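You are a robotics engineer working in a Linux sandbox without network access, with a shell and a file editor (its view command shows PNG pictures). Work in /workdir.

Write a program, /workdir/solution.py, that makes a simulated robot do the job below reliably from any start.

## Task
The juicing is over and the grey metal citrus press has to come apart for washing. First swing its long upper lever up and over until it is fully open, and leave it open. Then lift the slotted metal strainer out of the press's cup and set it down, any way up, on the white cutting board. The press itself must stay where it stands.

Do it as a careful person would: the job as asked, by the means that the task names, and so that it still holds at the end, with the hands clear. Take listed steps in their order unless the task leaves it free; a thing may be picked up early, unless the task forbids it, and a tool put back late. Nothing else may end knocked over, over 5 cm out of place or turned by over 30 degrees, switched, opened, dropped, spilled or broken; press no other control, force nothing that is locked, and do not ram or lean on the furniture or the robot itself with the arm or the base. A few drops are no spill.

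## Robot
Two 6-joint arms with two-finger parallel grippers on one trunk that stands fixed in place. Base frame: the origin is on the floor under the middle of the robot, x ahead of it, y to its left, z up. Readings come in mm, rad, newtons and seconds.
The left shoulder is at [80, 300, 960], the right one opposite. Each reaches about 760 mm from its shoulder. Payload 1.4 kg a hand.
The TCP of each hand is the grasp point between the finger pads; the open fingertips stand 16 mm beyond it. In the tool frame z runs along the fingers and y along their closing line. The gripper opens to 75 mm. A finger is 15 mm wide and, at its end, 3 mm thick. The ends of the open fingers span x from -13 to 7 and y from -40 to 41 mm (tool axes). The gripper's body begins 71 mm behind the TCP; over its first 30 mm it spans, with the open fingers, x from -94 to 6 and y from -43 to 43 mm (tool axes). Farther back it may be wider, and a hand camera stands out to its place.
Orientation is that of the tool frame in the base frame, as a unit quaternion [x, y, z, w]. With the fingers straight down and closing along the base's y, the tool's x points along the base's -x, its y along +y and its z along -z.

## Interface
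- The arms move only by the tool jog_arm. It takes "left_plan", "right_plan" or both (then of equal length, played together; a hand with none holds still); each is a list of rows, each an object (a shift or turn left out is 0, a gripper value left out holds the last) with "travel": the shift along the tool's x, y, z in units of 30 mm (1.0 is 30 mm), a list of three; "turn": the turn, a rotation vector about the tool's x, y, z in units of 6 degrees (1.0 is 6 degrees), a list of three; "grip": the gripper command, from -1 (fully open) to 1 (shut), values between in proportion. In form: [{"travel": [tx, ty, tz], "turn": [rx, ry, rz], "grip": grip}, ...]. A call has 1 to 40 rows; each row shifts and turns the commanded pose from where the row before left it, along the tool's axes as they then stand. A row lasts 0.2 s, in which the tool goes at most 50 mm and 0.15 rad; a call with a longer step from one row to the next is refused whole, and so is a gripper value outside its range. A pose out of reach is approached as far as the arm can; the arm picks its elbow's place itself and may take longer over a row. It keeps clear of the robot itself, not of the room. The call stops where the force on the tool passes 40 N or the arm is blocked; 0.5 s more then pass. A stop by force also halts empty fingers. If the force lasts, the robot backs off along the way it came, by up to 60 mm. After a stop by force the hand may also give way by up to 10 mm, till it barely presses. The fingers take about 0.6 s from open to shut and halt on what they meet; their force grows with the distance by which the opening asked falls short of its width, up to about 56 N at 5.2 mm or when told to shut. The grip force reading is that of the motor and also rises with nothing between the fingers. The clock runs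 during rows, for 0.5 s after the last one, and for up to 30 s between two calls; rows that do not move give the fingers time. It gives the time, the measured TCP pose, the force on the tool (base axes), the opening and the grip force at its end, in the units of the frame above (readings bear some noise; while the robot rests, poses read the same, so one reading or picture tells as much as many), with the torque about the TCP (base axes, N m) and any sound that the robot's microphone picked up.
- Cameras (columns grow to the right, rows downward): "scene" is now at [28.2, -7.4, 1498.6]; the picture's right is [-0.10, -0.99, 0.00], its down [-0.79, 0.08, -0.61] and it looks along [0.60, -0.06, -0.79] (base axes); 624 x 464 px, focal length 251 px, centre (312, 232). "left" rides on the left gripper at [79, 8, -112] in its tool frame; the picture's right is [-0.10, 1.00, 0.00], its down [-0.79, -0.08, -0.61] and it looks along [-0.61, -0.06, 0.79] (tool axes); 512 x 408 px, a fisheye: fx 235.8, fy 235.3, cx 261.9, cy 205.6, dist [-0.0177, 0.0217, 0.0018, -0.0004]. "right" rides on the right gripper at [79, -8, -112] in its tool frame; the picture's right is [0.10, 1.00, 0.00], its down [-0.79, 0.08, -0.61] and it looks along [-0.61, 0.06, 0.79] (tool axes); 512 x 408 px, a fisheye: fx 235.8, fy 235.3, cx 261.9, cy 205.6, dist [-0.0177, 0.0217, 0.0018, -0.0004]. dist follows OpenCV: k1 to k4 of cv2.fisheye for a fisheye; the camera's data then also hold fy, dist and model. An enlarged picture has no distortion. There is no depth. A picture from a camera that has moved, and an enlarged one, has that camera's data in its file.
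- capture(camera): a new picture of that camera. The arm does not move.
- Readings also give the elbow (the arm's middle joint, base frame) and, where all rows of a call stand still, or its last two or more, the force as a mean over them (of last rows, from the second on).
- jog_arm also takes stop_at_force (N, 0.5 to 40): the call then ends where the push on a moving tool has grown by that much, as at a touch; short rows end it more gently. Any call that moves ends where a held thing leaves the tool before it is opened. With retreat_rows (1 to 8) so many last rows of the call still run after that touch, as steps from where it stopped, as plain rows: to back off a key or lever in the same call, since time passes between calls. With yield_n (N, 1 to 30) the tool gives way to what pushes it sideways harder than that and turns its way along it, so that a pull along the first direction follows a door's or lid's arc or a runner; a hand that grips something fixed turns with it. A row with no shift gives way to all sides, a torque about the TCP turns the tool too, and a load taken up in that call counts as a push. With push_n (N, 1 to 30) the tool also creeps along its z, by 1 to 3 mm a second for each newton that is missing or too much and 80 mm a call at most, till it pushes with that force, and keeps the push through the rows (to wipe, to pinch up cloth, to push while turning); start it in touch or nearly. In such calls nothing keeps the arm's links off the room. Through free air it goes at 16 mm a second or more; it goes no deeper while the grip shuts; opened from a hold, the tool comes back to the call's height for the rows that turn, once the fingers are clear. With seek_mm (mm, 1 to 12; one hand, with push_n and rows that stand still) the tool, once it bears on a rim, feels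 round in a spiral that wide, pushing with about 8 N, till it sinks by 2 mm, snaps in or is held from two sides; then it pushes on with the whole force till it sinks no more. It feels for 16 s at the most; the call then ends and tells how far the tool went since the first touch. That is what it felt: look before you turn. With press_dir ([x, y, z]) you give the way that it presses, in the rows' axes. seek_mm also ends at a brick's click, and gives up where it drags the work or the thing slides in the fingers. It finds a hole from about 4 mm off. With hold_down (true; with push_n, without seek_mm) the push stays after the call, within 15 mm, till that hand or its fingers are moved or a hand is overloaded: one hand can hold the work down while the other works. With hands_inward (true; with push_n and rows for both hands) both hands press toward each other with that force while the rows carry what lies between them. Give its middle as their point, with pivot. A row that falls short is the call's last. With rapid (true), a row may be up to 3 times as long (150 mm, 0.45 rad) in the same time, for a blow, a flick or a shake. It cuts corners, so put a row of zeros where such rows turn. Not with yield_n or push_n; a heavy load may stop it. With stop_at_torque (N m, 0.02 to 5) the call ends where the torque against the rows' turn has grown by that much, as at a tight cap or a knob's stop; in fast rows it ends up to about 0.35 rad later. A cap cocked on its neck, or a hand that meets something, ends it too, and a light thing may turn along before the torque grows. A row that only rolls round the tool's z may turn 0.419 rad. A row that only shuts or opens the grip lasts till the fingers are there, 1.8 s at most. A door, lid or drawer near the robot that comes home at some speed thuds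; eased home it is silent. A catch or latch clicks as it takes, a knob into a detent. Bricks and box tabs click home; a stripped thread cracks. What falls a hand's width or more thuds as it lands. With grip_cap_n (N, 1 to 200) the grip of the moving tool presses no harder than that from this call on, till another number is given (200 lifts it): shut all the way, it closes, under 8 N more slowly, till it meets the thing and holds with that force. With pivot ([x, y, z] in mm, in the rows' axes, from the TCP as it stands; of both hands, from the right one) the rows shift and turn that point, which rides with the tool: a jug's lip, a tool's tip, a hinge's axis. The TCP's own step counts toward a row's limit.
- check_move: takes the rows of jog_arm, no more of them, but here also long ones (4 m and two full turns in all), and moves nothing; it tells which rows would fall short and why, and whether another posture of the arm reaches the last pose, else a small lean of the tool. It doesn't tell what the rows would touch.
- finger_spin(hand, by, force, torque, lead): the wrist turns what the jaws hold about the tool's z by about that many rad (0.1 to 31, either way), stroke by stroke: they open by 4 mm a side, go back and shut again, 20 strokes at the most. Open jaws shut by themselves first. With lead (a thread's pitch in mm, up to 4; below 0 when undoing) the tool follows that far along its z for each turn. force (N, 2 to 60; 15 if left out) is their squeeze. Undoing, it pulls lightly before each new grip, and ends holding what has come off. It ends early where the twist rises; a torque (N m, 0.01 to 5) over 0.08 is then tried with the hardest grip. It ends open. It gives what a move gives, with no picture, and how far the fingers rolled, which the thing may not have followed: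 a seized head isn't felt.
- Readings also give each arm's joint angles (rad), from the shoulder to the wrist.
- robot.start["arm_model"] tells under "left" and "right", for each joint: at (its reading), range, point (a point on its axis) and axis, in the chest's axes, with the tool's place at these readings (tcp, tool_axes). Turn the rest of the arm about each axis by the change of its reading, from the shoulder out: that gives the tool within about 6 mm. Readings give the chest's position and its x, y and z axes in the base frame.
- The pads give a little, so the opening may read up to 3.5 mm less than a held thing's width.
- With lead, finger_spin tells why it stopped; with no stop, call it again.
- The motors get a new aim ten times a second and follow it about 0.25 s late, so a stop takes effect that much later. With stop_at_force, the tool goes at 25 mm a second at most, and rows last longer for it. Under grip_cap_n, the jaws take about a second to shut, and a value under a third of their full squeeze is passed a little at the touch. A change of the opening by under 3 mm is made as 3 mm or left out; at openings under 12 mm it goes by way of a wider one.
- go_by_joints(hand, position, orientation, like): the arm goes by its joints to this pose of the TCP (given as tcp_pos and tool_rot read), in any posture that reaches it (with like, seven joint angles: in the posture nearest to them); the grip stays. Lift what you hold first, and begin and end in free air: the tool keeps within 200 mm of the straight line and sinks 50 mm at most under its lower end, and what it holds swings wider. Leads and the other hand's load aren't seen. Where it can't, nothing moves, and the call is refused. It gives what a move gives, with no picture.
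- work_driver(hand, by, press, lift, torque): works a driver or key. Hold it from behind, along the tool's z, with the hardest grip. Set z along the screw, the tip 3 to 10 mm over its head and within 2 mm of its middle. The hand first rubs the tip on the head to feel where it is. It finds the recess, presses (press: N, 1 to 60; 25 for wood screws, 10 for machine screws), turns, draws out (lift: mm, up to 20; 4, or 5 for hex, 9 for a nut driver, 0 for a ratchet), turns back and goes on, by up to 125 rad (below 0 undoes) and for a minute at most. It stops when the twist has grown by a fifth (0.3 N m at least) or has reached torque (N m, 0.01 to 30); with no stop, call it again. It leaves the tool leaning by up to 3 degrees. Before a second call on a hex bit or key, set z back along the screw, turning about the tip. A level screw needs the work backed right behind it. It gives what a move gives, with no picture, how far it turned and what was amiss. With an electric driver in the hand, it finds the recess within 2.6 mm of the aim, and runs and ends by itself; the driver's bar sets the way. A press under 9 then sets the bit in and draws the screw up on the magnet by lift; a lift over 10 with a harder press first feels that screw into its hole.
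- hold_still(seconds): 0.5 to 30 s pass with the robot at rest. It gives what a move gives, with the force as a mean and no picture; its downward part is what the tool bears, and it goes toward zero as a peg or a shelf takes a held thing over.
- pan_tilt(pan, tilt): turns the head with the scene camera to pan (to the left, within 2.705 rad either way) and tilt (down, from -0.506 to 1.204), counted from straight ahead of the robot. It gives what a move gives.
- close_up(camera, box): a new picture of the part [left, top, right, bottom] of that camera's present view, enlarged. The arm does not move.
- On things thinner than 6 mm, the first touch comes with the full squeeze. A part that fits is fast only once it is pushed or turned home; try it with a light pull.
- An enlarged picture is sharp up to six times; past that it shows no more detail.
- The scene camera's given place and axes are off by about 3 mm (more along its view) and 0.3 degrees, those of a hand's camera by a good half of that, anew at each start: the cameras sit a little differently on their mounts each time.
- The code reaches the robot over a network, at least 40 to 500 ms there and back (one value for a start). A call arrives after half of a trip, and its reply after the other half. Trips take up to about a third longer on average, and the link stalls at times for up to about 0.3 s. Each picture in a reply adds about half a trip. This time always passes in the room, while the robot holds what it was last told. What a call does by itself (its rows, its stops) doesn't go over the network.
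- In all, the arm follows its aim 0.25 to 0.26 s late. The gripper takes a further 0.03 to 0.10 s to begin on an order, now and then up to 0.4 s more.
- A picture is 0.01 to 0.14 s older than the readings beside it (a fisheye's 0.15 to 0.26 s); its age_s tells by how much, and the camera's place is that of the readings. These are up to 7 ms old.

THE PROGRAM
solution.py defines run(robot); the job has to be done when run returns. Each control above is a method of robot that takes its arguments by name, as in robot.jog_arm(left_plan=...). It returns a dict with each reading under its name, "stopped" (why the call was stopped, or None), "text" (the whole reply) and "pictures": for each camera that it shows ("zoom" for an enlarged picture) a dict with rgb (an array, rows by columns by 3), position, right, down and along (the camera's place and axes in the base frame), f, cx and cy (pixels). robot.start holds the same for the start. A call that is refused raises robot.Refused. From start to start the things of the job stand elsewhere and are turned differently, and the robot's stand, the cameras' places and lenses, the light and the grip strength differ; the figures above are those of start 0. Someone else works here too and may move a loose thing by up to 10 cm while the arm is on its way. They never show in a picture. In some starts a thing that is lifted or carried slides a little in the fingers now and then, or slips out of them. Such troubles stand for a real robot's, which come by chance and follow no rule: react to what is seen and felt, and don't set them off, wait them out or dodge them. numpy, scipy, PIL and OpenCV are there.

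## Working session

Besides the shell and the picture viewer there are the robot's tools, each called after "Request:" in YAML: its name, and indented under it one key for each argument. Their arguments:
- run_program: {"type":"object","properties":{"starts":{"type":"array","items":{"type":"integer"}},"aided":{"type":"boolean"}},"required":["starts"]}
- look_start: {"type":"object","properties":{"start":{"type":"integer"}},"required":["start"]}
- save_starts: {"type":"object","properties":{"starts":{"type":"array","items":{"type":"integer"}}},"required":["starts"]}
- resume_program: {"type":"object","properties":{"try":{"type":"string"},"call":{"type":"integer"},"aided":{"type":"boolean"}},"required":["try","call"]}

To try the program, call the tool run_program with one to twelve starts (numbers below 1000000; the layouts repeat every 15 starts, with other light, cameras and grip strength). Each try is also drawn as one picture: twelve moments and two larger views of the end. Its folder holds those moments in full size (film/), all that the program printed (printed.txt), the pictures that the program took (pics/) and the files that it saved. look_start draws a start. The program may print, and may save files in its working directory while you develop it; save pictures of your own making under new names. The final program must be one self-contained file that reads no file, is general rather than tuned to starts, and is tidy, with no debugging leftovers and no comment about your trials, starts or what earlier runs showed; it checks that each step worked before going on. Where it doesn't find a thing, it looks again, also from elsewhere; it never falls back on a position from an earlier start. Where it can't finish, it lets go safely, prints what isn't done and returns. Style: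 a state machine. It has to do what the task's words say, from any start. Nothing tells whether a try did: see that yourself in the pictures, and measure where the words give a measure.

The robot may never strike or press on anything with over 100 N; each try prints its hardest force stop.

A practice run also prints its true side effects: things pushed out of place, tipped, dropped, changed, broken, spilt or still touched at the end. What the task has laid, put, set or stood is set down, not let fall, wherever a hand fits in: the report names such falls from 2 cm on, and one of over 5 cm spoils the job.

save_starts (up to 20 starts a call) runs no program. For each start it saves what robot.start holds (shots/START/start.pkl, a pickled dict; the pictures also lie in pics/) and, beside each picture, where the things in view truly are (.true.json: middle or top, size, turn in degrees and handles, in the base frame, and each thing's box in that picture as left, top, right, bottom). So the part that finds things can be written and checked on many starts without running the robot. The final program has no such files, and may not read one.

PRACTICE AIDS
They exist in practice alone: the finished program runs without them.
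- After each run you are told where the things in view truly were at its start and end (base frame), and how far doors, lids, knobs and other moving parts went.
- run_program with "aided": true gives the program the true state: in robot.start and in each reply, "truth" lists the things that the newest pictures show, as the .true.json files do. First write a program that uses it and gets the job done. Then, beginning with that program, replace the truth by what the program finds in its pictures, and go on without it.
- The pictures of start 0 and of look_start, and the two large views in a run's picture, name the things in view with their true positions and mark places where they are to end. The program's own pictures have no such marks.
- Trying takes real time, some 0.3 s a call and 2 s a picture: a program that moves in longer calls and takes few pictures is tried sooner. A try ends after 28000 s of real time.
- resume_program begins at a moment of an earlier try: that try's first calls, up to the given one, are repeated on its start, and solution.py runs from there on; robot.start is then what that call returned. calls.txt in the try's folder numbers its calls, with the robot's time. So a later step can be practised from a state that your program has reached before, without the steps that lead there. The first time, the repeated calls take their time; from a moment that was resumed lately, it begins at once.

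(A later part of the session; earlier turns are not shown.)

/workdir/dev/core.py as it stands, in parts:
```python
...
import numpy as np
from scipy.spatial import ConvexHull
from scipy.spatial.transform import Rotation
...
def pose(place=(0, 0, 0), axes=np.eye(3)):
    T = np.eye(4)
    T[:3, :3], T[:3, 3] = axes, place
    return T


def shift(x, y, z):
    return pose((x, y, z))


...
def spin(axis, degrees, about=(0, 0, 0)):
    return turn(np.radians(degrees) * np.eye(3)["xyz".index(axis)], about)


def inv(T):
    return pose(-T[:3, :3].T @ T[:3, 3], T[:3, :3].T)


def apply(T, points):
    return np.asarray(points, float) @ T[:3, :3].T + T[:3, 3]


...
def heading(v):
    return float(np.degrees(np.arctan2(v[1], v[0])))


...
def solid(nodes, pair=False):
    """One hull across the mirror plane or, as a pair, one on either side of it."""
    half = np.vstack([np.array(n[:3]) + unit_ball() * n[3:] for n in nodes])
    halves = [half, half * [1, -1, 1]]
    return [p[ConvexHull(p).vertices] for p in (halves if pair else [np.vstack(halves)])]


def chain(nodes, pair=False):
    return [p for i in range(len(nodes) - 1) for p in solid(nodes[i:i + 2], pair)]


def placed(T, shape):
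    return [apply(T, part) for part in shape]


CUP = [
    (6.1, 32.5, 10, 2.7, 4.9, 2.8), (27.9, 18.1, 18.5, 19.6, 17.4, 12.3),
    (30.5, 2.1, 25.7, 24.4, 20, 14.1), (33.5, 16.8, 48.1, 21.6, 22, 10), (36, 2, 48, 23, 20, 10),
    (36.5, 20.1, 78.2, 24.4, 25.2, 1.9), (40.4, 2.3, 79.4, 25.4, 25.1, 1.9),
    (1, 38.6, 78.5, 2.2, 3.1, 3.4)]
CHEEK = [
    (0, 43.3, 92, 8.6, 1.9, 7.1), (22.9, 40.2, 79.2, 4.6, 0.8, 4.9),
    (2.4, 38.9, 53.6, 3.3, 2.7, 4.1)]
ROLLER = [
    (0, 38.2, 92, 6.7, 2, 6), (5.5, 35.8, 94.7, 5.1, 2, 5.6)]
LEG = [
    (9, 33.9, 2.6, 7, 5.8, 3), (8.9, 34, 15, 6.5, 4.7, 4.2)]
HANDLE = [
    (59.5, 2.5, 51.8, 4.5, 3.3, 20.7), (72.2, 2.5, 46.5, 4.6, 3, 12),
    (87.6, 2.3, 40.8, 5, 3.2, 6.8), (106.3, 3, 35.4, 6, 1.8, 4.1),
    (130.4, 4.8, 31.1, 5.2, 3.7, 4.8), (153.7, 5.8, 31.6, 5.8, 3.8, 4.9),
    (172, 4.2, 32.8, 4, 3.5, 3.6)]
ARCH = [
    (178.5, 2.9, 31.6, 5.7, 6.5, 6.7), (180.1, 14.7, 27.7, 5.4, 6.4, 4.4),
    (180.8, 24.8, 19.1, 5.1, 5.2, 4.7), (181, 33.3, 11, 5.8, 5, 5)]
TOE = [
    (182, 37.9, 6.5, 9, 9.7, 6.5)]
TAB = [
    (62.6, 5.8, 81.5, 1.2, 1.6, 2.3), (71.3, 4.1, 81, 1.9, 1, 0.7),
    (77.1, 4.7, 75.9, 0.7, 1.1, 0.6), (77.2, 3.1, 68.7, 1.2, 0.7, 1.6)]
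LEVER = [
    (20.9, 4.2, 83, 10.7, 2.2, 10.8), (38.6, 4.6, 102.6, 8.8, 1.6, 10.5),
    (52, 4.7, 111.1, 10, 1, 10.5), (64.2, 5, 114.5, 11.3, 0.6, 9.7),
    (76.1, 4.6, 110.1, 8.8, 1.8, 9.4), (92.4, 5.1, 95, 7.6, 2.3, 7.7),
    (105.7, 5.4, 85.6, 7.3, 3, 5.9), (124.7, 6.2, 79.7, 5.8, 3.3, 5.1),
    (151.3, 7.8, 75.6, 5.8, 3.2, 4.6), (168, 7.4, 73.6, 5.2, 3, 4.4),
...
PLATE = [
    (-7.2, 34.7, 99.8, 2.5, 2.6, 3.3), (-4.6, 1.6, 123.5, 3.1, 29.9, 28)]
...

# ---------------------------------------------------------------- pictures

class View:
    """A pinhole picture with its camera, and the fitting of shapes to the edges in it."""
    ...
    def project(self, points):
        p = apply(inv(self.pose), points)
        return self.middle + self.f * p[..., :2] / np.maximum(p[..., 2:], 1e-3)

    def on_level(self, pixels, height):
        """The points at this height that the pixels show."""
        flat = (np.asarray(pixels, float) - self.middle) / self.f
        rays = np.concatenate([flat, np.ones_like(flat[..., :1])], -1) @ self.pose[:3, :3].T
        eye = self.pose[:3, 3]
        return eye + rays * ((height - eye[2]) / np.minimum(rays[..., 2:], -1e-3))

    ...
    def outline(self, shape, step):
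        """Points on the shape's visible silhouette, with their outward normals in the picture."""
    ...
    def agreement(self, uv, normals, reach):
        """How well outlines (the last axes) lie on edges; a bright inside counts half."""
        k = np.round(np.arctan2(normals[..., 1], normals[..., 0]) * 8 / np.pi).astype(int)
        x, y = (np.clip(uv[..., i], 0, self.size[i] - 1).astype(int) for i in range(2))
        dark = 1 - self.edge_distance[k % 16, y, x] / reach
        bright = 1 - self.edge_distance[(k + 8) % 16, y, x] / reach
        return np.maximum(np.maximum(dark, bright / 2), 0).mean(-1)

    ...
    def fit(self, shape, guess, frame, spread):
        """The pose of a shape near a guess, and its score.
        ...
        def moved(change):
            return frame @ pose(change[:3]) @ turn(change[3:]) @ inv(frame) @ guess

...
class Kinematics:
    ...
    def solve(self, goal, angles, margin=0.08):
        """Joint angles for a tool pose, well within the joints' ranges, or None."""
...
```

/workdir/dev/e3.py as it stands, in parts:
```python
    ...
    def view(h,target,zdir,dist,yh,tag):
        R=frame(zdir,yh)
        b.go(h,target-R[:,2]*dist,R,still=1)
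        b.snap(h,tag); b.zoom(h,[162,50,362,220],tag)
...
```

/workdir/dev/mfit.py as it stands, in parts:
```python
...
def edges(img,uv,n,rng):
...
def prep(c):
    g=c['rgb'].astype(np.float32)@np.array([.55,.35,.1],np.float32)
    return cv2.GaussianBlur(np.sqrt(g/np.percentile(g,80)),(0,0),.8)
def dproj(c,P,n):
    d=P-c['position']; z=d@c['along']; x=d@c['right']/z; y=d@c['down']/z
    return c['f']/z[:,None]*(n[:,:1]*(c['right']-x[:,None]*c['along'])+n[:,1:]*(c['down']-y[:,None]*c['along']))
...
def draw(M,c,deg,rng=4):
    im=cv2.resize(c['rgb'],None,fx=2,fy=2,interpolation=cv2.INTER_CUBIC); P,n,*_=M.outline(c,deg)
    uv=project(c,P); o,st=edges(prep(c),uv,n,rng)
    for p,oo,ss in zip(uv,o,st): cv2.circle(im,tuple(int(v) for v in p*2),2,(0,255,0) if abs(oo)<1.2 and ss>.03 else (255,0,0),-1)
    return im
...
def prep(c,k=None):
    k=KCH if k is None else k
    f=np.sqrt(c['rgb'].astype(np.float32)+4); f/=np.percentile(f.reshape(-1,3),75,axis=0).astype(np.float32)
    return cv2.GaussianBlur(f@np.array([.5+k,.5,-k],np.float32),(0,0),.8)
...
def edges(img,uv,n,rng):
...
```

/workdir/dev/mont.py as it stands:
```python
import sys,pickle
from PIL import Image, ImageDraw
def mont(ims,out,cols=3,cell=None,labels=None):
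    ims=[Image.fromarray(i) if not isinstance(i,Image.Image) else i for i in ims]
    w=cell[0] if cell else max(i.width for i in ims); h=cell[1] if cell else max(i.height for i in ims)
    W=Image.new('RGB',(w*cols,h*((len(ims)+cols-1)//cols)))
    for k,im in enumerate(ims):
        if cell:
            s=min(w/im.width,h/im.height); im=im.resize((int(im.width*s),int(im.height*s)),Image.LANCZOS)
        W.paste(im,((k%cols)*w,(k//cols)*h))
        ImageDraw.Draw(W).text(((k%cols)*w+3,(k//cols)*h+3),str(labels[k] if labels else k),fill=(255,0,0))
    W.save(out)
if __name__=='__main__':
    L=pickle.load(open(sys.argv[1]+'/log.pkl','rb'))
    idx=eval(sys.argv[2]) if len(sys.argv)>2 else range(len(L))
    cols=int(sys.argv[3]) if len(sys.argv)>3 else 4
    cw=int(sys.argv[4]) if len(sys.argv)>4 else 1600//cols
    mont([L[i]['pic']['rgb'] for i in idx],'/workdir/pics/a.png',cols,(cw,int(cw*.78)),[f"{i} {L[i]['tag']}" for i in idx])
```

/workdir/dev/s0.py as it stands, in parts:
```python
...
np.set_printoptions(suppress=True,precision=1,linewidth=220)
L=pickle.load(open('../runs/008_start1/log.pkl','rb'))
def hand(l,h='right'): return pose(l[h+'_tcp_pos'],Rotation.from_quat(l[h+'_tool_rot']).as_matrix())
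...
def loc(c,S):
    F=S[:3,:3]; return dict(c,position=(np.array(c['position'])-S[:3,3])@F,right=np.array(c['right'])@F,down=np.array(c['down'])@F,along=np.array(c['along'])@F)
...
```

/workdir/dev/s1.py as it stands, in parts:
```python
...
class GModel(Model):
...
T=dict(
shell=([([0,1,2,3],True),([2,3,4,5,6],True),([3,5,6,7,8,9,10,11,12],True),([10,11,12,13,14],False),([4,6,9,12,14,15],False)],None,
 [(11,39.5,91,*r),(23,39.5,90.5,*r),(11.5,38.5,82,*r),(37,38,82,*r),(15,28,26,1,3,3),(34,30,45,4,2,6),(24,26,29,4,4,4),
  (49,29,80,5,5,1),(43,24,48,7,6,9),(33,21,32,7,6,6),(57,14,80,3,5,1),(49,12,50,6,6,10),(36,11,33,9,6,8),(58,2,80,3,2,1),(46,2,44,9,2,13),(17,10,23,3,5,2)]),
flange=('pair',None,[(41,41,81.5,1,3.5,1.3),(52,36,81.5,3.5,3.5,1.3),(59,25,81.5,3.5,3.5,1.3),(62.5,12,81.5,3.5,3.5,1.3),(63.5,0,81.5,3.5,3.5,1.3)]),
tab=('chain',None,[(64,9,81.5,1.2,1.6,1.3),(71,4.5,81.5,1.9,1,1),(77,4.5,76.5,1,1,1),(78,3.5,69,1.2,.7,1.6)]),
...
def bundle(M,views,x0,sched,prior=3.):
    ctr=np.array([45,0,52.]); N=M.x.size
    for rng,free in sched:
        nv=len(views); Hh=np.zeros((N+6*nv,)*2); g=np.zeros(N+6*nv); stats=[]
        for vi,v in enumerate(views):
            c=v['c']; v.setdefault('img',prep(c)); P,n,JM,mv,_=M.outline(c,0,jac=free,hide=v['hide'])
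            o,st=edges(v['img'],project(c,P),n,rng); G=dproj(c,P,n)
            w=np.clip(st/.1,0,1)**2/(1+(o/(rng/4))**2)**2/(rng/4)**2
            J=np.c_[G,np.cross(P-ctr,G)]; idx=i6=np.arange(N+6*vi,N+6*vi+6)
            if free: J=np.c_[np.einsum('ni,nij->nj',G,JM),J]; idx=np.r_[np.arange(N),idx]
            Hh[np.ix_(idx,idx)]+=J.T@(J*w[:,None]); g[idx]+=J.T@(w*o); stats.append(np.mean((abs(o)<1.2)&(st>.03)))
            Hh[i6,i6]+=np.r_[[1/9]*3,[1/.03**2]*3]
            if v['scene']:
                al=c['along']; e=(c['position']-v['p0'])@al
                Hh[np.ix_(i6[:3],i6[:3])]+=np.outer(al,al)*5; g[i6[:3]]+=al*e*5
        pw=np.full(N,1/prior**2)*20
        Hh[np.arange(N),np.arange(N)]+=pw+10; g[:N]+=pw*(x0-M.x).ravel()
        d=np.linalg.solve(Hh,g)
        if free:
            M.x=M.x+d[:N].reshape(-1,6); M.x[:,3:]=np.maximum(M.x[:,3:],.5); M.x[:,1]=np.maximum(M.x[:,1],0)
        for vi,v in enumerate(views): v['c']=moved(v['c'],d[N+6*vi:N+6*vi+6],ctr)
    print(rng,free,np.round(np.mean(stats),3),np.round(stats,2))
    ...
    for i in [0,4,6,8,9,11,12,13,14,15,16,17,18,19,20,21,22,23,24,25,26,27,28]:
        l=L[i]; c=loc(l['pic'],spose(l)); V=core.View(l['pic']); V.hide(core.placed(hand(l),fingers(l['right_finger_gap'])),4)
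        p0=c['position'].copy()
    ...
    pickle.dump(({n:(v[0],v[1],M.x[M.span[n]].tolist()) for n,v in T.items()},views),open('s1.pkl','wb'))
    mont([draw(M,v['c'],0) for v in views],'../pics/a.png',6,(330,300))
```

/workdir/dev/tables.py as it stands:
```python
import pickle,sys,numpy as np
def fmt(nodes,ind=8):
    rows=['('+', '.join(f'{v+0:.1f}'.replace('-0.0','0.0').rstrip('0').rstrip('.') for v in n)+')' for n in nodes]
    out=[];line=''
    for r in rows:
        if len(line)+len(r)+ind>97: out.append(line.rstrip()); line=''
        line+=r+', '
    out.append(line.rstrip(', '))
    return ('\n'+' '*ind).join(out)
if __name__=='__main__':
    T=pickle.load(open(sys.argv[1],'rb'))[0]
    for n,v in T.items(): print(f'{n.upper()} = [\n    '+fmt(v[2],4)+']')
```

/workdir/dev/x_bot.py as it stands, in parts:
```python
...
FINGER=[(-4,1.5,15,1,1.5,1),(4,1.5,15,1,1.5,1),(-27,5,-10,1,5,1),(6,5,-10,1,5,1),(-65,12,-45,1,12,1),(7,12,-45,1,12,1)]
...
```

View /workdir/pics/a.png

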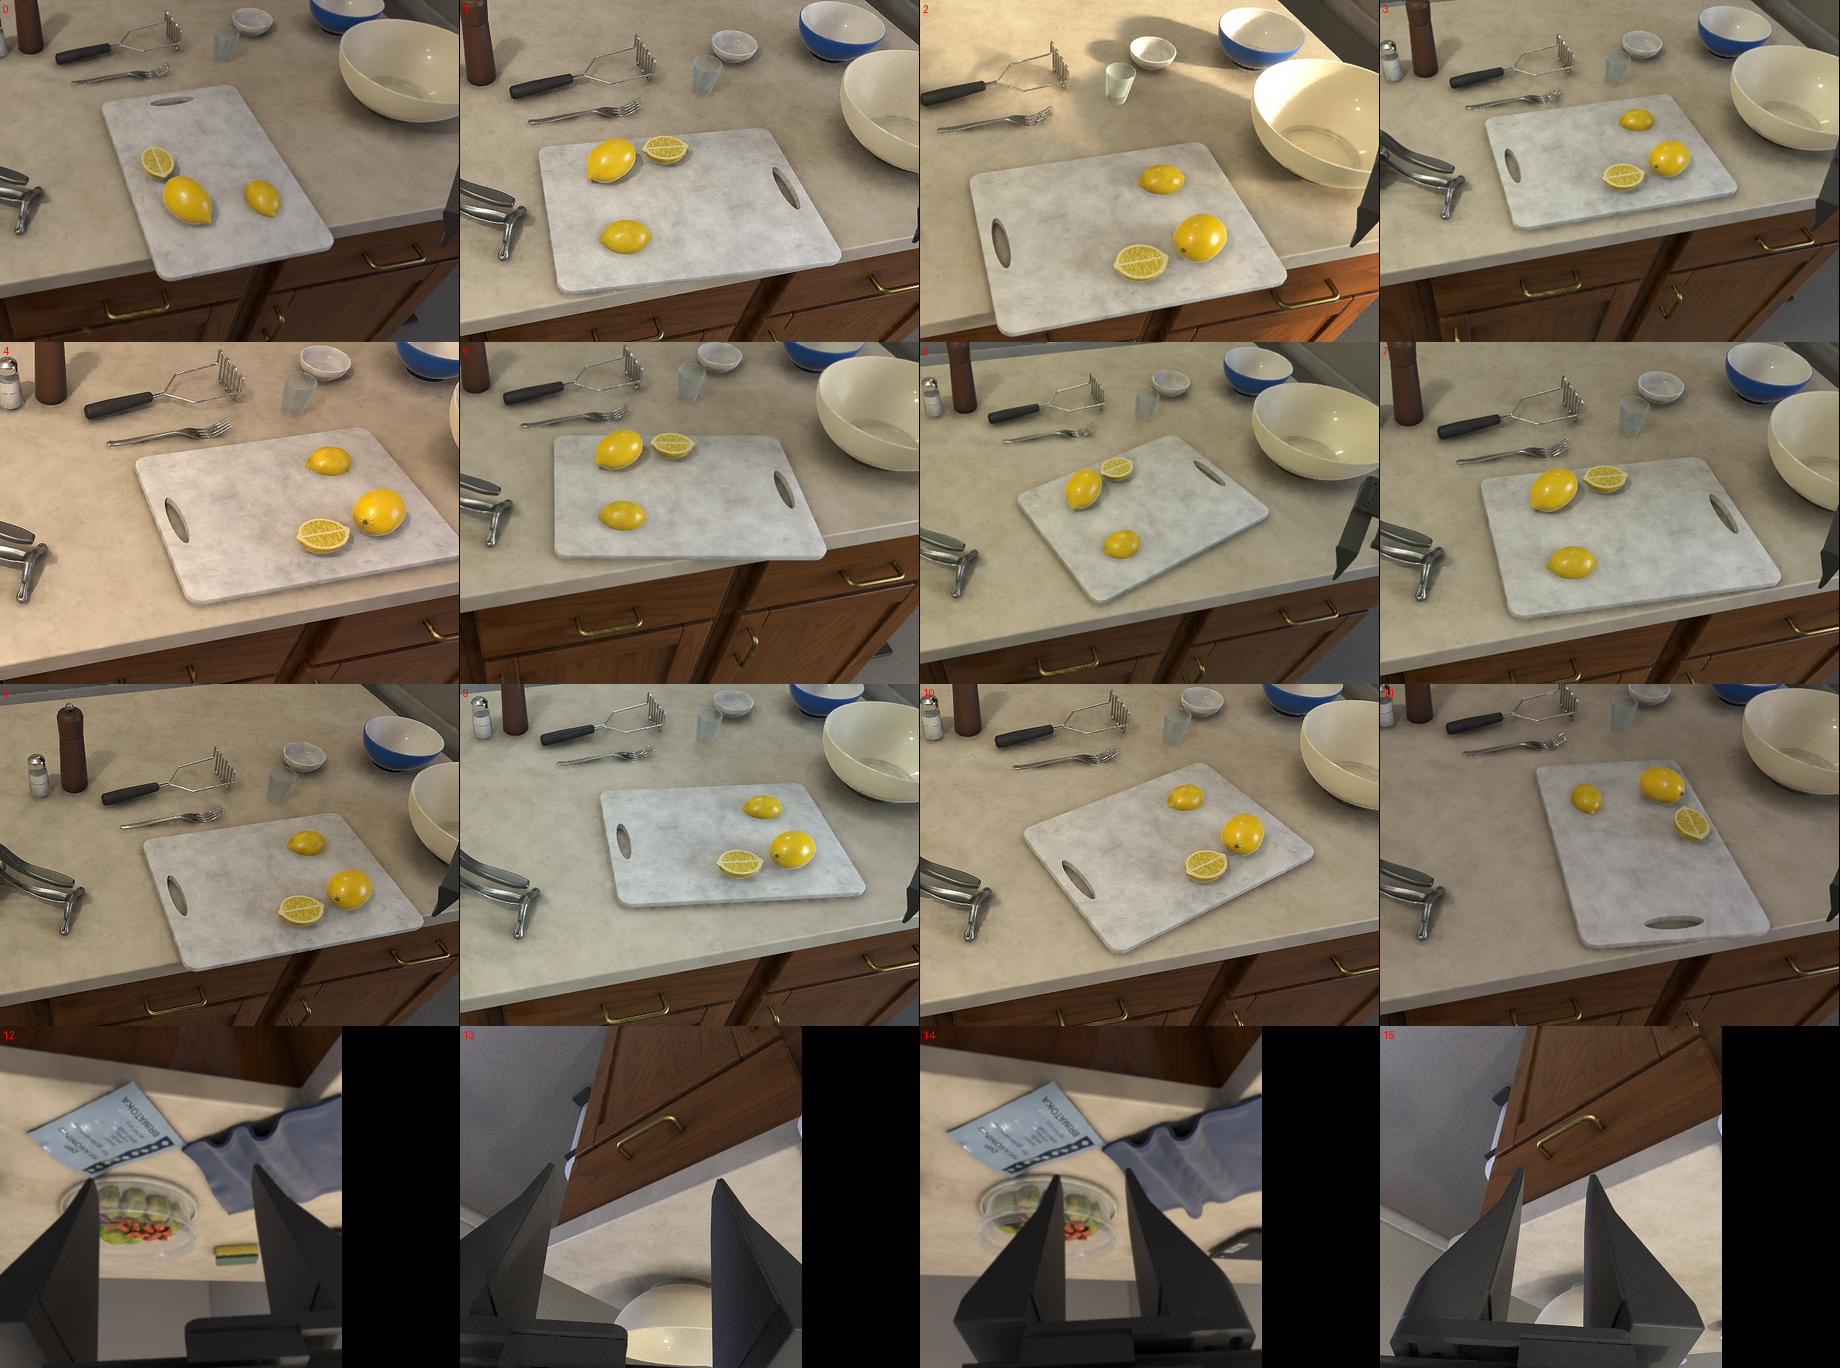

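```bash
cd /workdir/dev; cat > f1.py <<'E'
import glob
from s1 import *
class FModel(GModel):
    def verts(s,part,gap):
        V,Rm=GModel.verts(s,part,0); V=V.copy(); V[:,1]+=part[3]*gap/2; return V,Rm
e=(.5,.5,.5)
TF=dict(finger=([([0,1,2,3,4,5,6,7],True),([4,5,6,7,8,9,10,11],True)],None,
 [(-4.5,.5,15.5,*e),(5,.5,15.5,*e),(-4.5,2.5,15.5,*e),(5,2.5,15.5,*e),
  (-14,.5,5,*e),(6,.5,5,*e),(-12,6,5,*e),(5,6,5,*e),
  (-42,.5,-25,*e),(7,.5,-25,*e),(-25,17,-25,*e),(0,17,-25,*e)]))
PALM=core.solid([(x,70,z,1,1,1) for x in(-60,12) for z in (-16,-60)])
views=[]
for r in sorted(glob.glob('../runs/009_*')):
    for l in pickle.load(open(r+'/log.pkl','rb'))[3:]:
        h=l['tag'][0]; H=hand(l,h); V=core.View(l['pic']); 
        hide=np.zeros((512,512),np.uint8); uv=V.project(core.apply(H,[[-22,-70,-8],[-22,70,-8]])); d=uv[1]-uv[0]
        yy,xx=np.mgrid[:512,:512]; hide[(d[0]*(yy-uv[0,1])-d[1]*(xx-uv[0,0]))>0]=1
        views.append(dict(c=loc(l['pic'],H),gap=l[h+'_finger_gap'],hide=hide,off=np.zeros(3),tag=(r[-2:],h)))
M=FModel(TF); x0=M.x.copy(); N=M.x.size
free_mask=np.ones_like(M.x); free_mask[:,3:]=0; free_mask[[0,1,4,5,8,9],1]=0.05; free_mask[8:,2]=0
for rng,free in [(14,0)]*3+[(16,1)]*6+[(8,1)]*8+[(4,1)]*8:
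    nv=len(views); Hh=np.zeros((N+3*nv,)*2); g=np.zeros(N+3*nv); stats=[]
    for vi,v in enumerate(views):
        c=v['c']; v.setdefault('img',prep(c)); P,n,JM,mv,_=M.outline(c,v['gap'],jac=True,hide=v['hide'])
        o,st=edges(v['img'],project(c,P),n,rng); G=dproj(c,P,n)
        w=np.clip(st/.1,0,1)**2/(1+(o/(rng/4))**2)**2/(rng/4)**2
        i3=np.arange(N+3*vi,N+3*vi+3); J=np.c_[np.einsum('ni,nij->nj',G,JM)*free,G]; idx=np.r_[np.arange(N),i3]
        Hh[np.ix_(idx,idx)]+=J.T@(J*w[:,None]); g[idx]+=J.T@(w*o); stats.append(np.mean((abs(o)<1.2)&(st>.03)))
        Hh[i3,i3]+=3; g[i3]-=3*v['off']
    pw=(1/(free_mask*1.5+1e-3)**2).ravel(); Hh[np.arange(N),np.arange(N)]+=pw+3; g[:N]+=pw*(x0-M.x).ravel()
    d=np.linalg.solve(Hh,g); M.x=M.x+d[:N].reshape(-1,6)
    for vi,v in enumerate(views):
        dd=d[N+3*vi:N+3*vi+3]; v['c']=moved(v['c'],np.r_[dd,0,0,0],np.zeros(3)); v['off']+=dd
    if rng==4 or not free: print(rng,np.mean(stats).round(3),end='; ')
print(); print(M.x[:,:3])
O=np.array([v['off'] for v in views]).reshape(-1,2,2,3)
print(np.c_[O[:,0,0],O[:,1,0],O[:,0,1],O[:,1,1]]); print(O.reshape(-1,3).mean(0),O.reshape(-1,3).std(0))
pickle.dump(M.x,open('f1.pkl','wb'))
mont([draw(M,views[i]['c'],views[i]['gap']) for i in (4,5,6,7)],'../pics/a.png',4,(480,480))
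E
OMP_NUM_THREADS=1 python f1.py
```

```text
14 0.113; 14 0.207; 14 0.285; 4 0.751; 4 0.715; 4 0.727; 4 0.74; 4 0.755; 4 0.766; 4 0.783; 4 0.805; 
[[ -3.5   0.6  16. ]
 [  6.2   0.7  15.9]
 [ -4.5   2.5  15.5]
 [  6.6   2.5  16.1]
 [-12.6   0.6   7.1]
 [  7.4   0.3   7. ]
 [-12.    6.    5. ]
 [  6.3   7.   -7.8]
 [-36.6   0.8 -25. ]
 [  7.    0.5 -25. ]
 [-24.9  18.2 -25. ]
 [  5.   14.7 -25. ]]
[[-1.4  3.3  0.2 -1.2  3.3 -0.7  0.3  1.3 -2.1 -0.1  1.2 -1.7]
 [ 0.2 -1.6  2.1  0.2 -1.6  1.  -0.6  1.4 -0.4 -0.9  1.5 -0.5]
 [ 0.4  0.3  1.5  0.3  0.4  0.9 -1.4  2.7  0.5 -1.6  2.9 -0.1]
 [ 1.   2.2 -0.9  0.5  2.3 -0.6 -0.9  1.9 -1.2 -0.9  2.  -1.5]
 [ 2.   2.4 -2.2  1.   2.4 -1.1 -0.4  2.1  1.3 -0.6  2.1  0.7]
 [ 3.4 -0.  -1.1  2.9  0.1 -0.6  1.9  2.4 -2.1  1.1  2.4 -1.2]
 [-2.2 -1.6  1.2 -1.7 -1.2 -0.  -0.4  1.6  0.2  1.9  3.5 -0. ]
 [-0.7 -0.2 -0.8 -1.1 -0.5 -0.7 -0.2  1.  -1.1 -0.6  1.2 -0.9]
 [ 2.9 -1.8 -1.2  2.6 -1.7 -0.9 -2.6  0.4  1.3 -2.7  0.1  0.1]
 [-0.6 -0.4  1.2 -0.6 -0.4  0.6  1.7  1.7  0.5  1.5  1.7  0.3]
 [ 1.  -0.8 -1.4  0.6 -0.7 -1.2  1.7  1.2 -1.1  1.2  1.3 -0.8]
 [ 0.4 -0.9  2.3  0.5 -1.1  1.2 -2.8  1.2  0.6 -2.5  1.2 -0. ]]
[ 0.1  0.9 -0.2] [1.5 1.5 1.1]
```

View /workdir/pics/a.png

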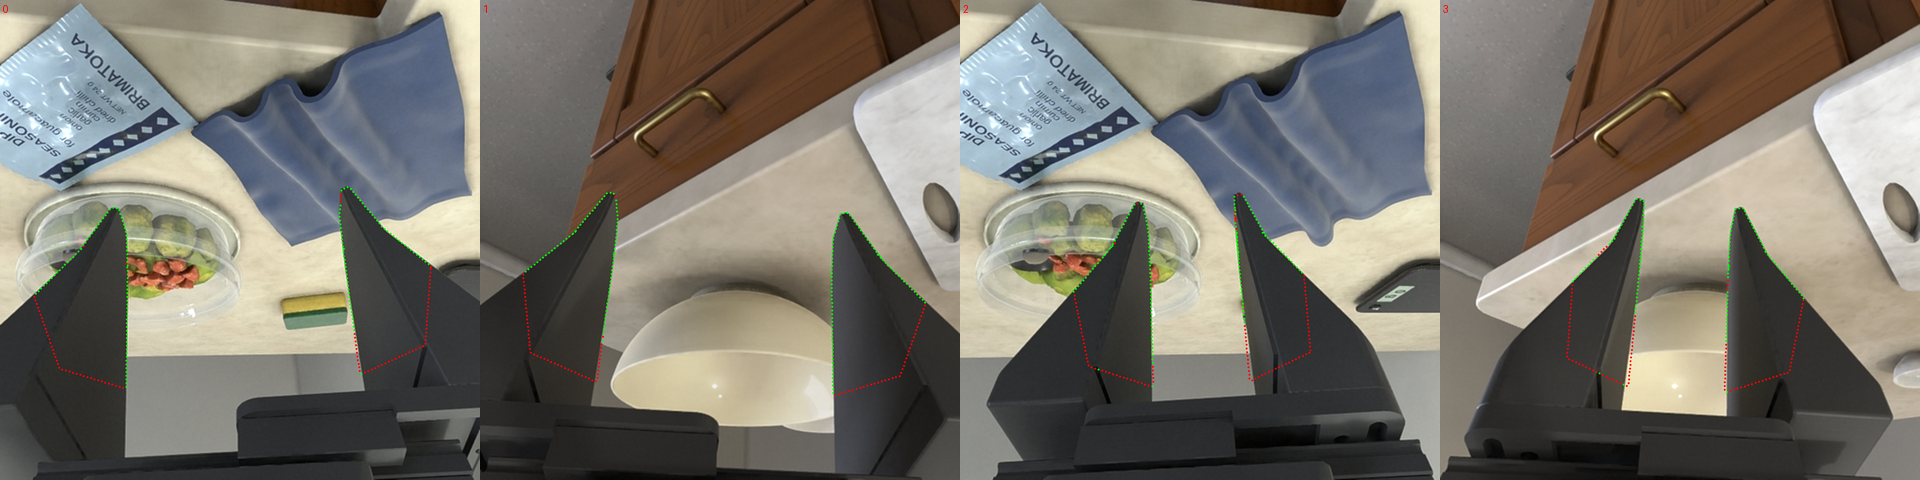

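```bash
cd /workdir/dev; python - <<'E'
import pickle,numpy as np
from tables import fmt
T=pickle.load(open('s2.pkl','rb'))[0]
out=''
def tab(name,nodes): return f'{name} = [\n    '+fmt(nodes,4)+']\n'
for n in ('shell','flange','peg'):
    X=np.array(T[n][2]); X[:,0]-=.5; X[:,2]+=1.3
    if n=='flange': X[0]=[40.5,41.5,81.8,1.5,3.6,1.2]; X[1:,2]=81.3; X[:,5]=1.3; X[1:,4]=4.2
    out+=tab(n.upper(),X)
F=pickle.load(open('f1.pkl','rb'))[:,:3]
out+=tab('FINGER',F.tolist()+[(-75,0.5,-60),(7,0.5,-60),(-60,34,-60),(5,30,-60)])
open('t_rest.py','w').write(out); print(out)
E
cat > c_press.py <<'E'

# The press's frame lies on the counter under the hinge, x along the handles, y along the hinge.
# The strainer's frame is that of the press while it sits in the cup.
HINGE = (0, 0, 92)
FULL_SWING = 143
BODY = (solid(CUP) + solid(CHEEK, pair=True) + solid(ROLLER) + solid(LEG, pair=True)
        + chain(HANDLE) + chain(ARCH, pair=True) + solid(TOE, pair=True))
SHUT_LEVER = chain(LEVER) + placed(spin("y", 163, HINGE), solid(PLATE))
HOOK = chain(TAB)
SCOOP = (solid(SHELL[0:4], pair=True) + solid(SHELL[2:7], pair=True)
         + solid(SHELL[3:4] + SHELL[5:13], pair=True) + solid(SHELL[10:15])
         + solid([SHELL[i] for i in (4, 6, 9, 12, 14, 15)]))
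STRAINER = SCOOP + chain(FLANGE, pair=True) + solid(PEG, pair=True) + HOOK
CUP_MIDDLE = np.array([32.0, 0.0, 50.0])
STRAINER_MIDDLE = np.array([38.0, 0.0, 54.0])
BOARD_SIZE = np.array([380.0, 260.0])
BOARD_THICKNESS = 11
COUNTER_HEIGHT = 910


def press_shape(swing):
    return BODY + placed(spin("y", -swing, HINGE), SHUT_LEVER)


def finger_parts(gap, first, last):
    """Both fingers in the tool's frame, between two of their four cross sections."""
    nodes = [(x, y + gap / 2, z, 0.5, 0.5, 0.5) for x, y, z in FINGER]
    return [p for i in range(first, last) for p in solid(nodes[4 * i:4 * i + 8], pair=True)]
E
cat > c_find.py <<'E'


# ---------------------------------------------------------------- finding things

CELL = 4
GRID = np.stack(np.meshgrid(np.arange(240.0, 900, CELL), np.arange(-760.0, 600, CELL), indexing="ij"), -1)


def from_above(view, height):
    """Maps of the level at this height: how light (log) and how bluish each cell of GRID looks."""
    pixels = view.project(np.dstack([GRID, np.full(GRID.shape[:2], height)])) - 0.5
    rgb = cv2.remap(view.rgb, pixels.astype(np.float32), None, cv2.INTER_LINEAR,
                    borderMode=cv2.BORDER_REPLICATE)
    rgb = cv2.GaussianBlur(rgb.astype(np.float32) + 8, (0, 0), 0.8)
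    return np.log(rgb.mean(-1)), np.log(rgb[..., 2] / rgb[..., 0])


def darkness(light):
    """How much darker each cell is than what lies all around it."""
    return cv2.morphologyEx(light, cv2.MORPH_BLACKHAT, np.ones((140 // CELL,) * 2))


def dark_spots(view, height):
    """The places of fist-sized dark grey things at about this height, the likeliest first."""
    light, blue = from_above(view, height)
    grey = np.abs(blue - np.median(blue[light > np.median(light)]) - 0.1) < 0.4
    weight = cv2.GaussianBlur(np.minimum(darkness(light), 1) * grey, (0, 0), 22 / CELL)
    peaks = np.argwhere((weight == cv2.dilate(weight, np.ones((15, 15)))) & (weight > 0.25))
    return [np.r_[GRID[i, j], height] for i, j in sorted(peaks, key=lambda p: -weight[tuple(p)])]


def likeliest_poses(view, shape, middle, spot, stances, count):
    """Tries a shape in each stance and heading around a spot; gives the poses that match best."""
    span = 30 * view.f / np.linalg.norm(spot - view.pose[:3, 3])
    offsets = np.stack(np.meshgrid(*[np.linspace(-span, span, 25)] * 2), -1).reshape(-1, 1, 2)
    found = []
    for stance, yaw in product(stances, range(0, 360, 8)):
        T = spin("z", yaw) @ stance
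        height = apply(T, middle)[2]
        centre = view.on_level(view.project(spot), height)
        T = pose(centre - apply(T, middle)) @ T
        points, normals = view.outline(placed(T, shape), 9)
        if len(points) > 12:
            merit = view.agreement(view.project(points) + offsets, normals, span / 7)
            best = view.on_level(view.project(centre) + offsets[merit.argmax(), 0], height)
            found.append((merit.max(), pose(best - centre) @ T))
    return [T for _, T in sorted(found, key=lambda f: -f[0])[:count]]


def lever_swing(view, press):
    """How far the lever is swung open, in degrees."""
    def merit(swing, reach):
        points, normals = view.outline(placed(press, press_shape(swing)), 5)
        return view.agreement(view.project(points), normals, reach) * len(points) ** 0.3

    rough = max(np.linspace(0, FULL_SWING, 48), key=lambda swing: merit(swing, 7))
    return float(max(rough + np.arange(-3, 3.1, 0.5), key=lambda swing: merit(swing, 3)))


class Board:
    """The cutting board's pose, and the points of it that something else takes up."""

    def __init__(self):
        self.pose, self.taken = None, np.zeros((0, 2))

    def find(self, view, height, in_full_view):
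        light, blue = from_above(view, height)
        match, place, yaw = self.match(blue + 0.3 * light)
        if match < 0.3:
            return False
        if self.pose is not None:
            yaw += 180 * round((heading(self.pose[:3, 0]) - yaw) / 180)
        self.pose = pose(np.r_[place, height]) @ spin("z", yaw)
        cells = (GRID - place) @ self.pose[:2, :2]
        inside = (np.abs(cells) < BOARD_SIZE / 2 - 10).all(-1)
        taken = blue < np.median(blue[inside]) - 0.5
        if in_full_view:
            self.taken = cells[inside & (taken | (darkness(light) > 0.6))]
        else:
            self.taken = np.vstack([self.taken, cells[inside & taken]])
        return True

    @staticmethod
    def match(paleness):
        """The best score, middle and heading of a board-sized rectangle that is paler inside."""
        slope = np.dstack([cv2.Sobel(paleness, cv2.CV_32F, *d) for d in ((0, 1), (1, 0))])
        slope /= np.linalg.norm(slope, axis=-1, keepdims=True) + 0.08
        span = np.arange(-60, 61) * CELL
        cells = np.stack(np.meshgrid(span, span, indexing="ij"), -1)
        found = []
        for yaw in range(0, 180, 2):
            axes = spin("z", yaw)[:2, :2]
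            beyond = np.abs(cells @ axes) - BOARD_SIZE / 2
            rim = np.exp(-(beyond / 5) ** 2) * (beyond[..., ::-1] < -12)
            inward = (-np.sign(cells @ axes) * rim) @ axes.T / rim.sum()
            score = sum(cv2.filter2D(slope[..., i], -1, inward[..., i], borderType=cv2.BORDER_CONSTANT)
                        for i in range(2))
            found.append((score.max(), GRID.reshape(-1, 2)[score.argmax()], yaw))
        return max(found, key=lambda f: f[0])

    def margin(self, points):
        """How far points lie inside the board's edge."""
        return (BOARD_SIZE / 2 - np.abs(apply(inv(self.pose), points)[..., :2])).min(-1)

    def room(self, points):
        """How far points lie from the board's edge and from what is on it."""
        if not len(self.taken):
            return self.margin(points)
        nearest = cKDTree(self.taken).query(apply(inv(self.pose), points)[..., :2])[0]
        return np.minimum(self.margin(points), nearest)

    def free_spot(self, shoulder):
        """Of the roomiest spots, the one nearest to the arm."""
        xs, ys = (np.arange(-side / 2, side / 2, 5) for side in BOARD_SIZE)
        spots = apply(self.pose, [(x, y, 0) for x, y in product(xs, ys)])
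        merit = np.minimum(self.room(spots), 85) - 0.1 * np.linalg.norm(spots - shoulder, axis=1)
        return spots[merit.argmax()]
E
sed -i 's/from scipy.spatial import ConvexHull/from scipy.spatial import ConvexHull, cKDTree/' c_geom.py
cat > mk.sh <<'E'
#!/bin/bash
cd /workdir/dev
(printf 'from collections import Counter\nfrom functools import cached_property\nfrom itertools import product\n\n'; cat c_geom.py t_press.py t_rest.py c_press.py c_vision.py c_find.py c_arm.py) > core.py
E
./mk.sh
cat > t2.py <<'E'
from core import *
import pickle,glob,json,time
from mont import mont
np.set_printoptions(suppress=True,precision=1,linewidth=200)
cases=[]
for s in range(15):
    st=pickle.load(open(f'../shots/{s}/start.pkl','rb'))
    tr=json.load(open(f'../shots/{s}/pics/000_scene.true.json')); tr=tr if isinstance(tr,list) else tr.get('things',tr)
    cases.append((s,st['pictures']['scene'],tr,None))
for r in sorted(glob.glob('../runs/009_*')):
    L=pickle.load(open(r+'/log.pkl','rb')); cases.append((r[-2:],L[0]['pic'],L[0]['truth'],L[2]['pic']))
ims=[]
for s,pic,tr,zoom in cases:
    V=View(pic); t0=time.time(); B=Board(); light,blue=from_above(V,921); m=B.match(blue+.3*light); B.find(V,921,True)
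    bt=[t for t in tr if t['name']=='board'][0]; piv=np.array([t for t in tr if 'lever' in t['name']][0]['pivot'])
    sp=dark_spots(V,960); cup=piv+[-14,-28,-42]; d=[np.linalg.norm(p-cup) for p in sp]
    spot=B.free_spot([60,-300,921])
    line=f"{s} board {m[0]:.2f} err {m[1]-bt['top'][:2]} {(m[2]-bt['yaw']+90)%180-90} spot {spot[:2]} {B.room(spot):.0f} | cup rank {np.argmin(d)}/{len(d)} {min(d):.0f}"
    if zoom:
        Z=View(zoom); T=likeliest_poses(Z,BODY,CUP_MIDDLE,sp[np.argmin(d)],[shift(0,0,910)],1)[0]; sw=lever_swing(Z,T)
        T,sc=Z.fit(press_shape(sw),T,T,(8,8,3,.3,.3,4)); line+=f" {T[:3,3]-piv+[0,0,92]} {heading(T[:3,0])+117:.1f} sw {sw} {lever_swing(Z,T)} sc {sc:.2f}"
    print(line,'%.1fs'%(time.time()-t0))
E
OMP_NUM_THREADS=1 python t2.py
```

```text
SHELL = [
    (10.3, 42.4, 89.3, 0.5, 0.5, 1.1), (19.1, 42.2, 89.7, 0.8, 0.5, 0.5),
    (11, 41.6, 84.6, 1.1, 0.6, 5.5), (36.7, 41.2, 80.4, 0.7, 0.6, 1.3),
    (14.5, 31.8, 26.3, 2.8, 0.5, 0.7), (33.5, 30, 46.3, 4, 2, 6),
    (24.6, 30.4, 29.7, 8.7, 2.5, 3.9), (50.1, 30.2, 81, 6.3, 6.1, 0.7),
    (43.6, 23.8, 49.3, 7.6, 4.8, 10.5), (32.5, 22.9, 32.5, 9.7, 10.3, 4.7),
    (56.6, 12.1, 80.4, 5.3, 4.4, 0.5), (48.7, 12, 52.2, 6.8, 7.6, 8.9),
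    (38.2, 18, 38.3, 10.8, 13.5, 4.9), (58.8, 1.6, 80.8, 4.3, 2, 0.9),
    (44.5, 5, 47.1, 8.8, 2, 11.8), (15.8, 11.8, 24.7, 3.7, 5.1, 0.5)]
FLANGE = [
    (40.5, 41.5, 81.8, 1.5, 3.6, 1.3), (51.5, 37, 81.3, 4.6, 4.2, 1.3),
    (58.8, 25.4, 81.3, 3.9, 4.2, 1.3), (62.7, 14.1, 81.3, 2.7, 4.2, 1.3),
    (63.1, 0, 81.3, 4.1, 4.2, 1.3)]
PEG = [
    (16.8, 13.8, 12.9, 1.9, 2, 0.5), (17.1, 13.8, 23.2, 2.3, 2.4, 1)]
FINGER = [
    (-3.5, 0.6, 16), (6.2, 0.7, 15.9), (-4.5, 2.5, 15.5), (6.6, 2.5, 16.1), (-12.6, 0.6, 7.1),
    (7.4, 0.3, 7), (-12, 6, 5), (6.3, 7, -7.8), (-36.6, 0.8, -25), (7, 0.5, -25),
    (-24.9, 18.2, -25), (5, 14.7, -25), (-75, 0.5, -60), (7, 0.5, -60), (-60, 34, -60),
    (5, 30, -60)]

0 board 0.73 err [ 2. -1.] -1.0 spot [ 582. -318.] 86 | cup rank 2/16 40 1.0s
1 board 0.66 err [-2.  0.] 1.0 spot [ 424.7 -323.8] 85 | cup rank 2/22 29 1.0s
2 board 0.83 err [-2.  0.] 0.0 spot [ 395. -152.] 85 | cup rank 3/20 28 1.0s
3 board 0.63 err [4. 0.] 0.0 spot [ 519. -229.] 85 | cup rank 1/16 34 1.0s
4 board 0.59 err [2. 1.] 0.0 spot [ 467. -441.] 85 | cup rank 2/20 32 1.0s
5 board 0.46 err [-3.  4.] 0.0 spot [ 587.  -301.6] 61 | cup rank 3/17 37 1.0s
6 board 0.45 err [-5. -2.] 0.0 spot [ 499.2 -400.4] 65 | cup rank 2/18 26 1.0s
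7 board 0.49 err [-1. -2.] -1.0 spot [ 440.8 -426.6] 85 | cup rank 0/19 28 1.0s
8 board 0.76 err [-3.  8.] 0.0 spot [ 411. -277.] 85 | cup rank 2/20 36 0.9s
9 board 0.40 err [-2.  3.] 1.0 spot [ 522.8 -270.5] 57 | cup rank 1/22 33 0.9s
10 board 0.58 err [ 3. -1.] 0.0 spot [ 498.2 -479.8] 85 | cup rank 1/17 32 0.9s
11 board 0.53 err [2. 3.] -1.0 spot [ 481.6 -410.3] 54 | cup rank 2/19 34 0.9s
12 board 0.45 err [-120. -141.] 74.0 spot [ 426.9 -480.7] 85 | cup rank 3/21 33 0.9s
13 board 0.53 err [-56. -28.] 3.0 spot [ 452.3 -425.7] 85 | cup rank 4/18 29 1.0s
14 board 0.61 err [-5. -3.] 1.0 spot [ 465.  -432.4] 75 | cup rank 2/21 24 1.0s
15 board 0.84 err [-10.  -5.] -1.0 spot [ 575. -327.] 86 | cup rank 0/16 26 [ -8.7 -12.5   1.2] -3.1 sw 3.0425531914893615 3.0425531914893615 sc 0.54 2.0s
16 board 0.66 err [-2.  0.] 1.0 spot [ 424.7 -323.8] 85 | cup rank 0/19 29 [-5.7 -1.6  3. ] -3.6 sw 4.042553191489361 4.042553191489361 sc 0.51 2.0s
17 board 0.84 err [-10.   4.] 0.0 spot [ 437. -173.] 85 | cup rank 1/17 29 [-7.4 -2.1  2.2] -1.2 sw 1.0 1.0 sc 0.57 1.9s
18 board 0.75 err [ 4. -8.] 0.0 spot [ 519. -247.] 81 | cup rank 1/17 42 [-0.8 -3.2  6.2] 2.5 sw -3.0 -3.0 sc 0.52 1.9s
19 board 0.78 err [10.  1.] 0.0 spot [ 475. -316.] 85 | cup rank 0/16 41 [4.2 0.2 8.3] -0.8 sw 0.5 0.5 sc 0.57 2.0s
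20 board 0.64 err [-3. -4.] 0.0 spot [ 512.4 -396. ] 85 | cup rank 3/17 36 [-5.1 -5.9  1.6] -4.2 sw 3.5425531914893615 3.5425531914893615 sc 0.53 1.9s
21 board 0.66 err [-5.  2.] 0.0 spot [ 510.5 -366.4] 85 | cup rank 0/18 28 [-11.   -5.7  -0.2] -2.1 sw 3.5425531914893615 3.5425531914893615 sc 0.51 2.1s
22 board 0.65 err [3. 2.] -1.0 spot [ 449.  -362.8] 85 | cup rank 0/15 29 [-1.5 -0.8  3.2] -2.9 sw 3.0425531914893615 3.0425531914893615 sc 0.53 2.0s
23 board 0.85 err [-7.  4.] 0.0 spot [ 452. -301.] 86 | cup rank 1/19 27 [-7.2  1.   4.6] -1.1 sw 1.0 1.0 sc 0.60 2.0s
25 board 0.80 err [-5. -5.] 0.0 spot [ 516.7 -295.7] 85 | cup rank 1/21 28 [-4.2 -8.3  2.2] -4.2 sw 4.585106382978723 4.542553191489361 sc 0.49 2.1s
26 board 0.79 err [-2. -9.] -1.0 spot [ 503.5 -295.2] 85 | cup rank 2/16 32 [-4.  -5.8  6.8] -0.5 sw 0.0 0.0 sc 0.69 2.1s
27 board 0.75 err [ 4. -1.] 0.0 spot [ 473.1 -334.9] 85 | cup rank 0/17 38 [ 2.1 -0.2  4.8] -3.3 sw 3.5425531914893615 3.5425531914893615 sc 0.52 2.1s
```

```bash
cd /workdir/dev; python - <<'E'
s=open('c_find.py').read()
s=s.replace('''def likeliest_poses(view, shape, middle, spot, stances, count):
    """Tries a shape in each stance and heading around a spot; gives the poses that match best."""''','''def matches(view, shape, middle, spot, stances):
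    """Tries a shape in each stance and heading around a spot; gives (merit, pose), best first."""''')
s=s.replace("range(0, 360, 8)","range(0, 360, 6)").replace("placed(T, shape), 9)","placed(T, shape), span / 5)")
s=s.replace("    return [T for _, T in sorted(found, key=lambda f: -f[0])[:count]]\n",'''    return sorted(found, key=lambda f: -f[0])


def fit_press(view, guess):
    """The press's pose, its lever's swing and their score, from a close-up of the scene."""
    def fit(swing, press):
        for spread in ((10, 10, 3, 0.3, 0.3, 4), (5, 5, 3, 0.3, 0.3, 2)):
            press, score = view.fit(press_shape(swing), press, press @ pose(PRESS_MIDDLE), spread)
        return press, swing, score

    at_stop = max((fit(swing, guess) for swing in (0, FULL_SWING)), key=lambda f: f[2])
    press, swing = at_stop[0], lever_swing(view, at_stop[0])
    return max(at_stop, fit(swing, press), key=lambda f: f[2]) if abs(swing - at_stop[1]) > 2 else at_stop
''')
s=s.replace("max(rough + np.arange(-3, 3.1, 0.5), key","max(np.clip(rough + np.arange(-3, 3.1, 0.5), 0, FULL_SWING), key")
open('c_find.py','w').write(s)
s=open('c_press.py').read().replace("CUP_MIDDLE = np.array([32.0, 0.0, 50.0])","PRESS_MIDDLE = np.array([60.0, 0.0, 50.0])"); open('c_press.py','w').write(s)
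s=open('t2.py').read(); i=s.index('ims=[]')
open('t2.py','w').write(s[:i]+'''
for s,pic,tr,zoom in cases[9:]:
    V=View(pic); t0=time.time(); piv=np.array([t for t in tr if 'lever' in t['name']][0]['pivot'])
    sp=dark_spots(V,960)[:8]; cup=piv+[-27,-53,-42]; d=[np.linalg.norm(p-cup) for p in sp]
    ms=[(matches(V,BODY,PRESS_MIDDLE,p,[shift(0,0,910)]) or [(0,0)])[0] for p in sp]
    k=np.argmin(d); line=f"{s} {(sp[k]-cup)[:2]} true {ms[k][0]:.2f} {heading(ms[k][1][:3,0])+117:.0f} others {max(m[0] for i,m in enumerate(ms) if i!=k):.2f}"
    if zoom:
        Z=View(zoom); m,T=matches(Z,BODY,PRESS_MIDDLE,sp[k],[shift(0,0,910)])[0]
        T,sw,sc=fit_press(Z,T); line+=f" | {m:.2f} {T[:3,3]-piv+[0,0,92]} {heading(T[:3,0])+117:.1f} sw {sw} sc {sc:.2f}"
    print(line,'%.1fs'%(time.time()-t0))
''')
E
./mk.sh; OMP_NUM_THREADS=1 python t2.py
```

```text
9 [43. 39.] true 0.20 123 others 0.21 2.7s
10 [45. 29.] true 0.34 3 others 0.32 2.5s
11 [45. 37.] true 0.21 117 others 0.30 2.5s
12 [45. 33.] true 0.22 -3 others 0.21 2.6s
13 [41. 33.] true 0.24 -3 others 0.23 2.8s
14 [37. 29.] true 0.28 -3 others 0.20 2.8s
15 [39. 27.] true 0.22 117 others 0.51 | 0.28 [-50.6 -38.3   3.8] 122.4 sw 71.02127659574468 sc 0.27 4.6s
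16 [41. 33.] true 0.24 -3 others 0.18 | 0.36 [-7.1 -0.1  4.7] -0.1 sw 0 sc 0.69 4.4s
17 [37. 41.] true 0.21 -3 others 0.24 | 0.32 [-5.9 -1.   0.4] -0.4 sw 0 sc 0.66 4.5s
18 [55. 29.] true 0.22 111 others 0.19 | 0.33 [-4.9 -5.4 11. ] -0.2 sw 0 sc 0.70 4.7s
19 [53. 33.] true 0.33 -3 others 0.43 | 0.44 [3.4 0.5 9.9] -0.2 sw 0 sc 0.71 4.4s
20 [49. 29.] true 0.23 117 others 0.25 | 0.41 [-48.7 -28.3  -0.3] 113.0 sw 143 sc 0.38 4.6s
21 [37. 39.] true 0.19 93 others 0.19 | 0.28 [-9.  -1.   4.3] -0.2 sw 0 sc 0.71 4.3s
22 [41. 33.] true 0.24 -3 others 0.24 | 0.45 [0.1 1.1 2.1] -0.2 sw 0 sc 0.70 4.2s
23 [37. 37.] true 0.24 99 others 0.36 | 0.32 [-7.4  1.3  5. ] -0.4 sw 0 sc 0.72 4.2s
25 [41. 29.] true 0.20 99 others 0.43 | 0.32 [-5.8 -6.9  4.1] -0.6 sw 0 sc 0.71 4.1s
26 [45. 29.] true 0.24 105 others 0.25 | 0.36 [-4.2 -5.7  7.4] -0.4 sw 0 sc 0.70 4.2s
27 [49. 37.] true 0.23 105 others 0.22 | 0.31 [-0.1  0.9  7.8] -0.4 sw 0 sc 0.69 4.5s
```

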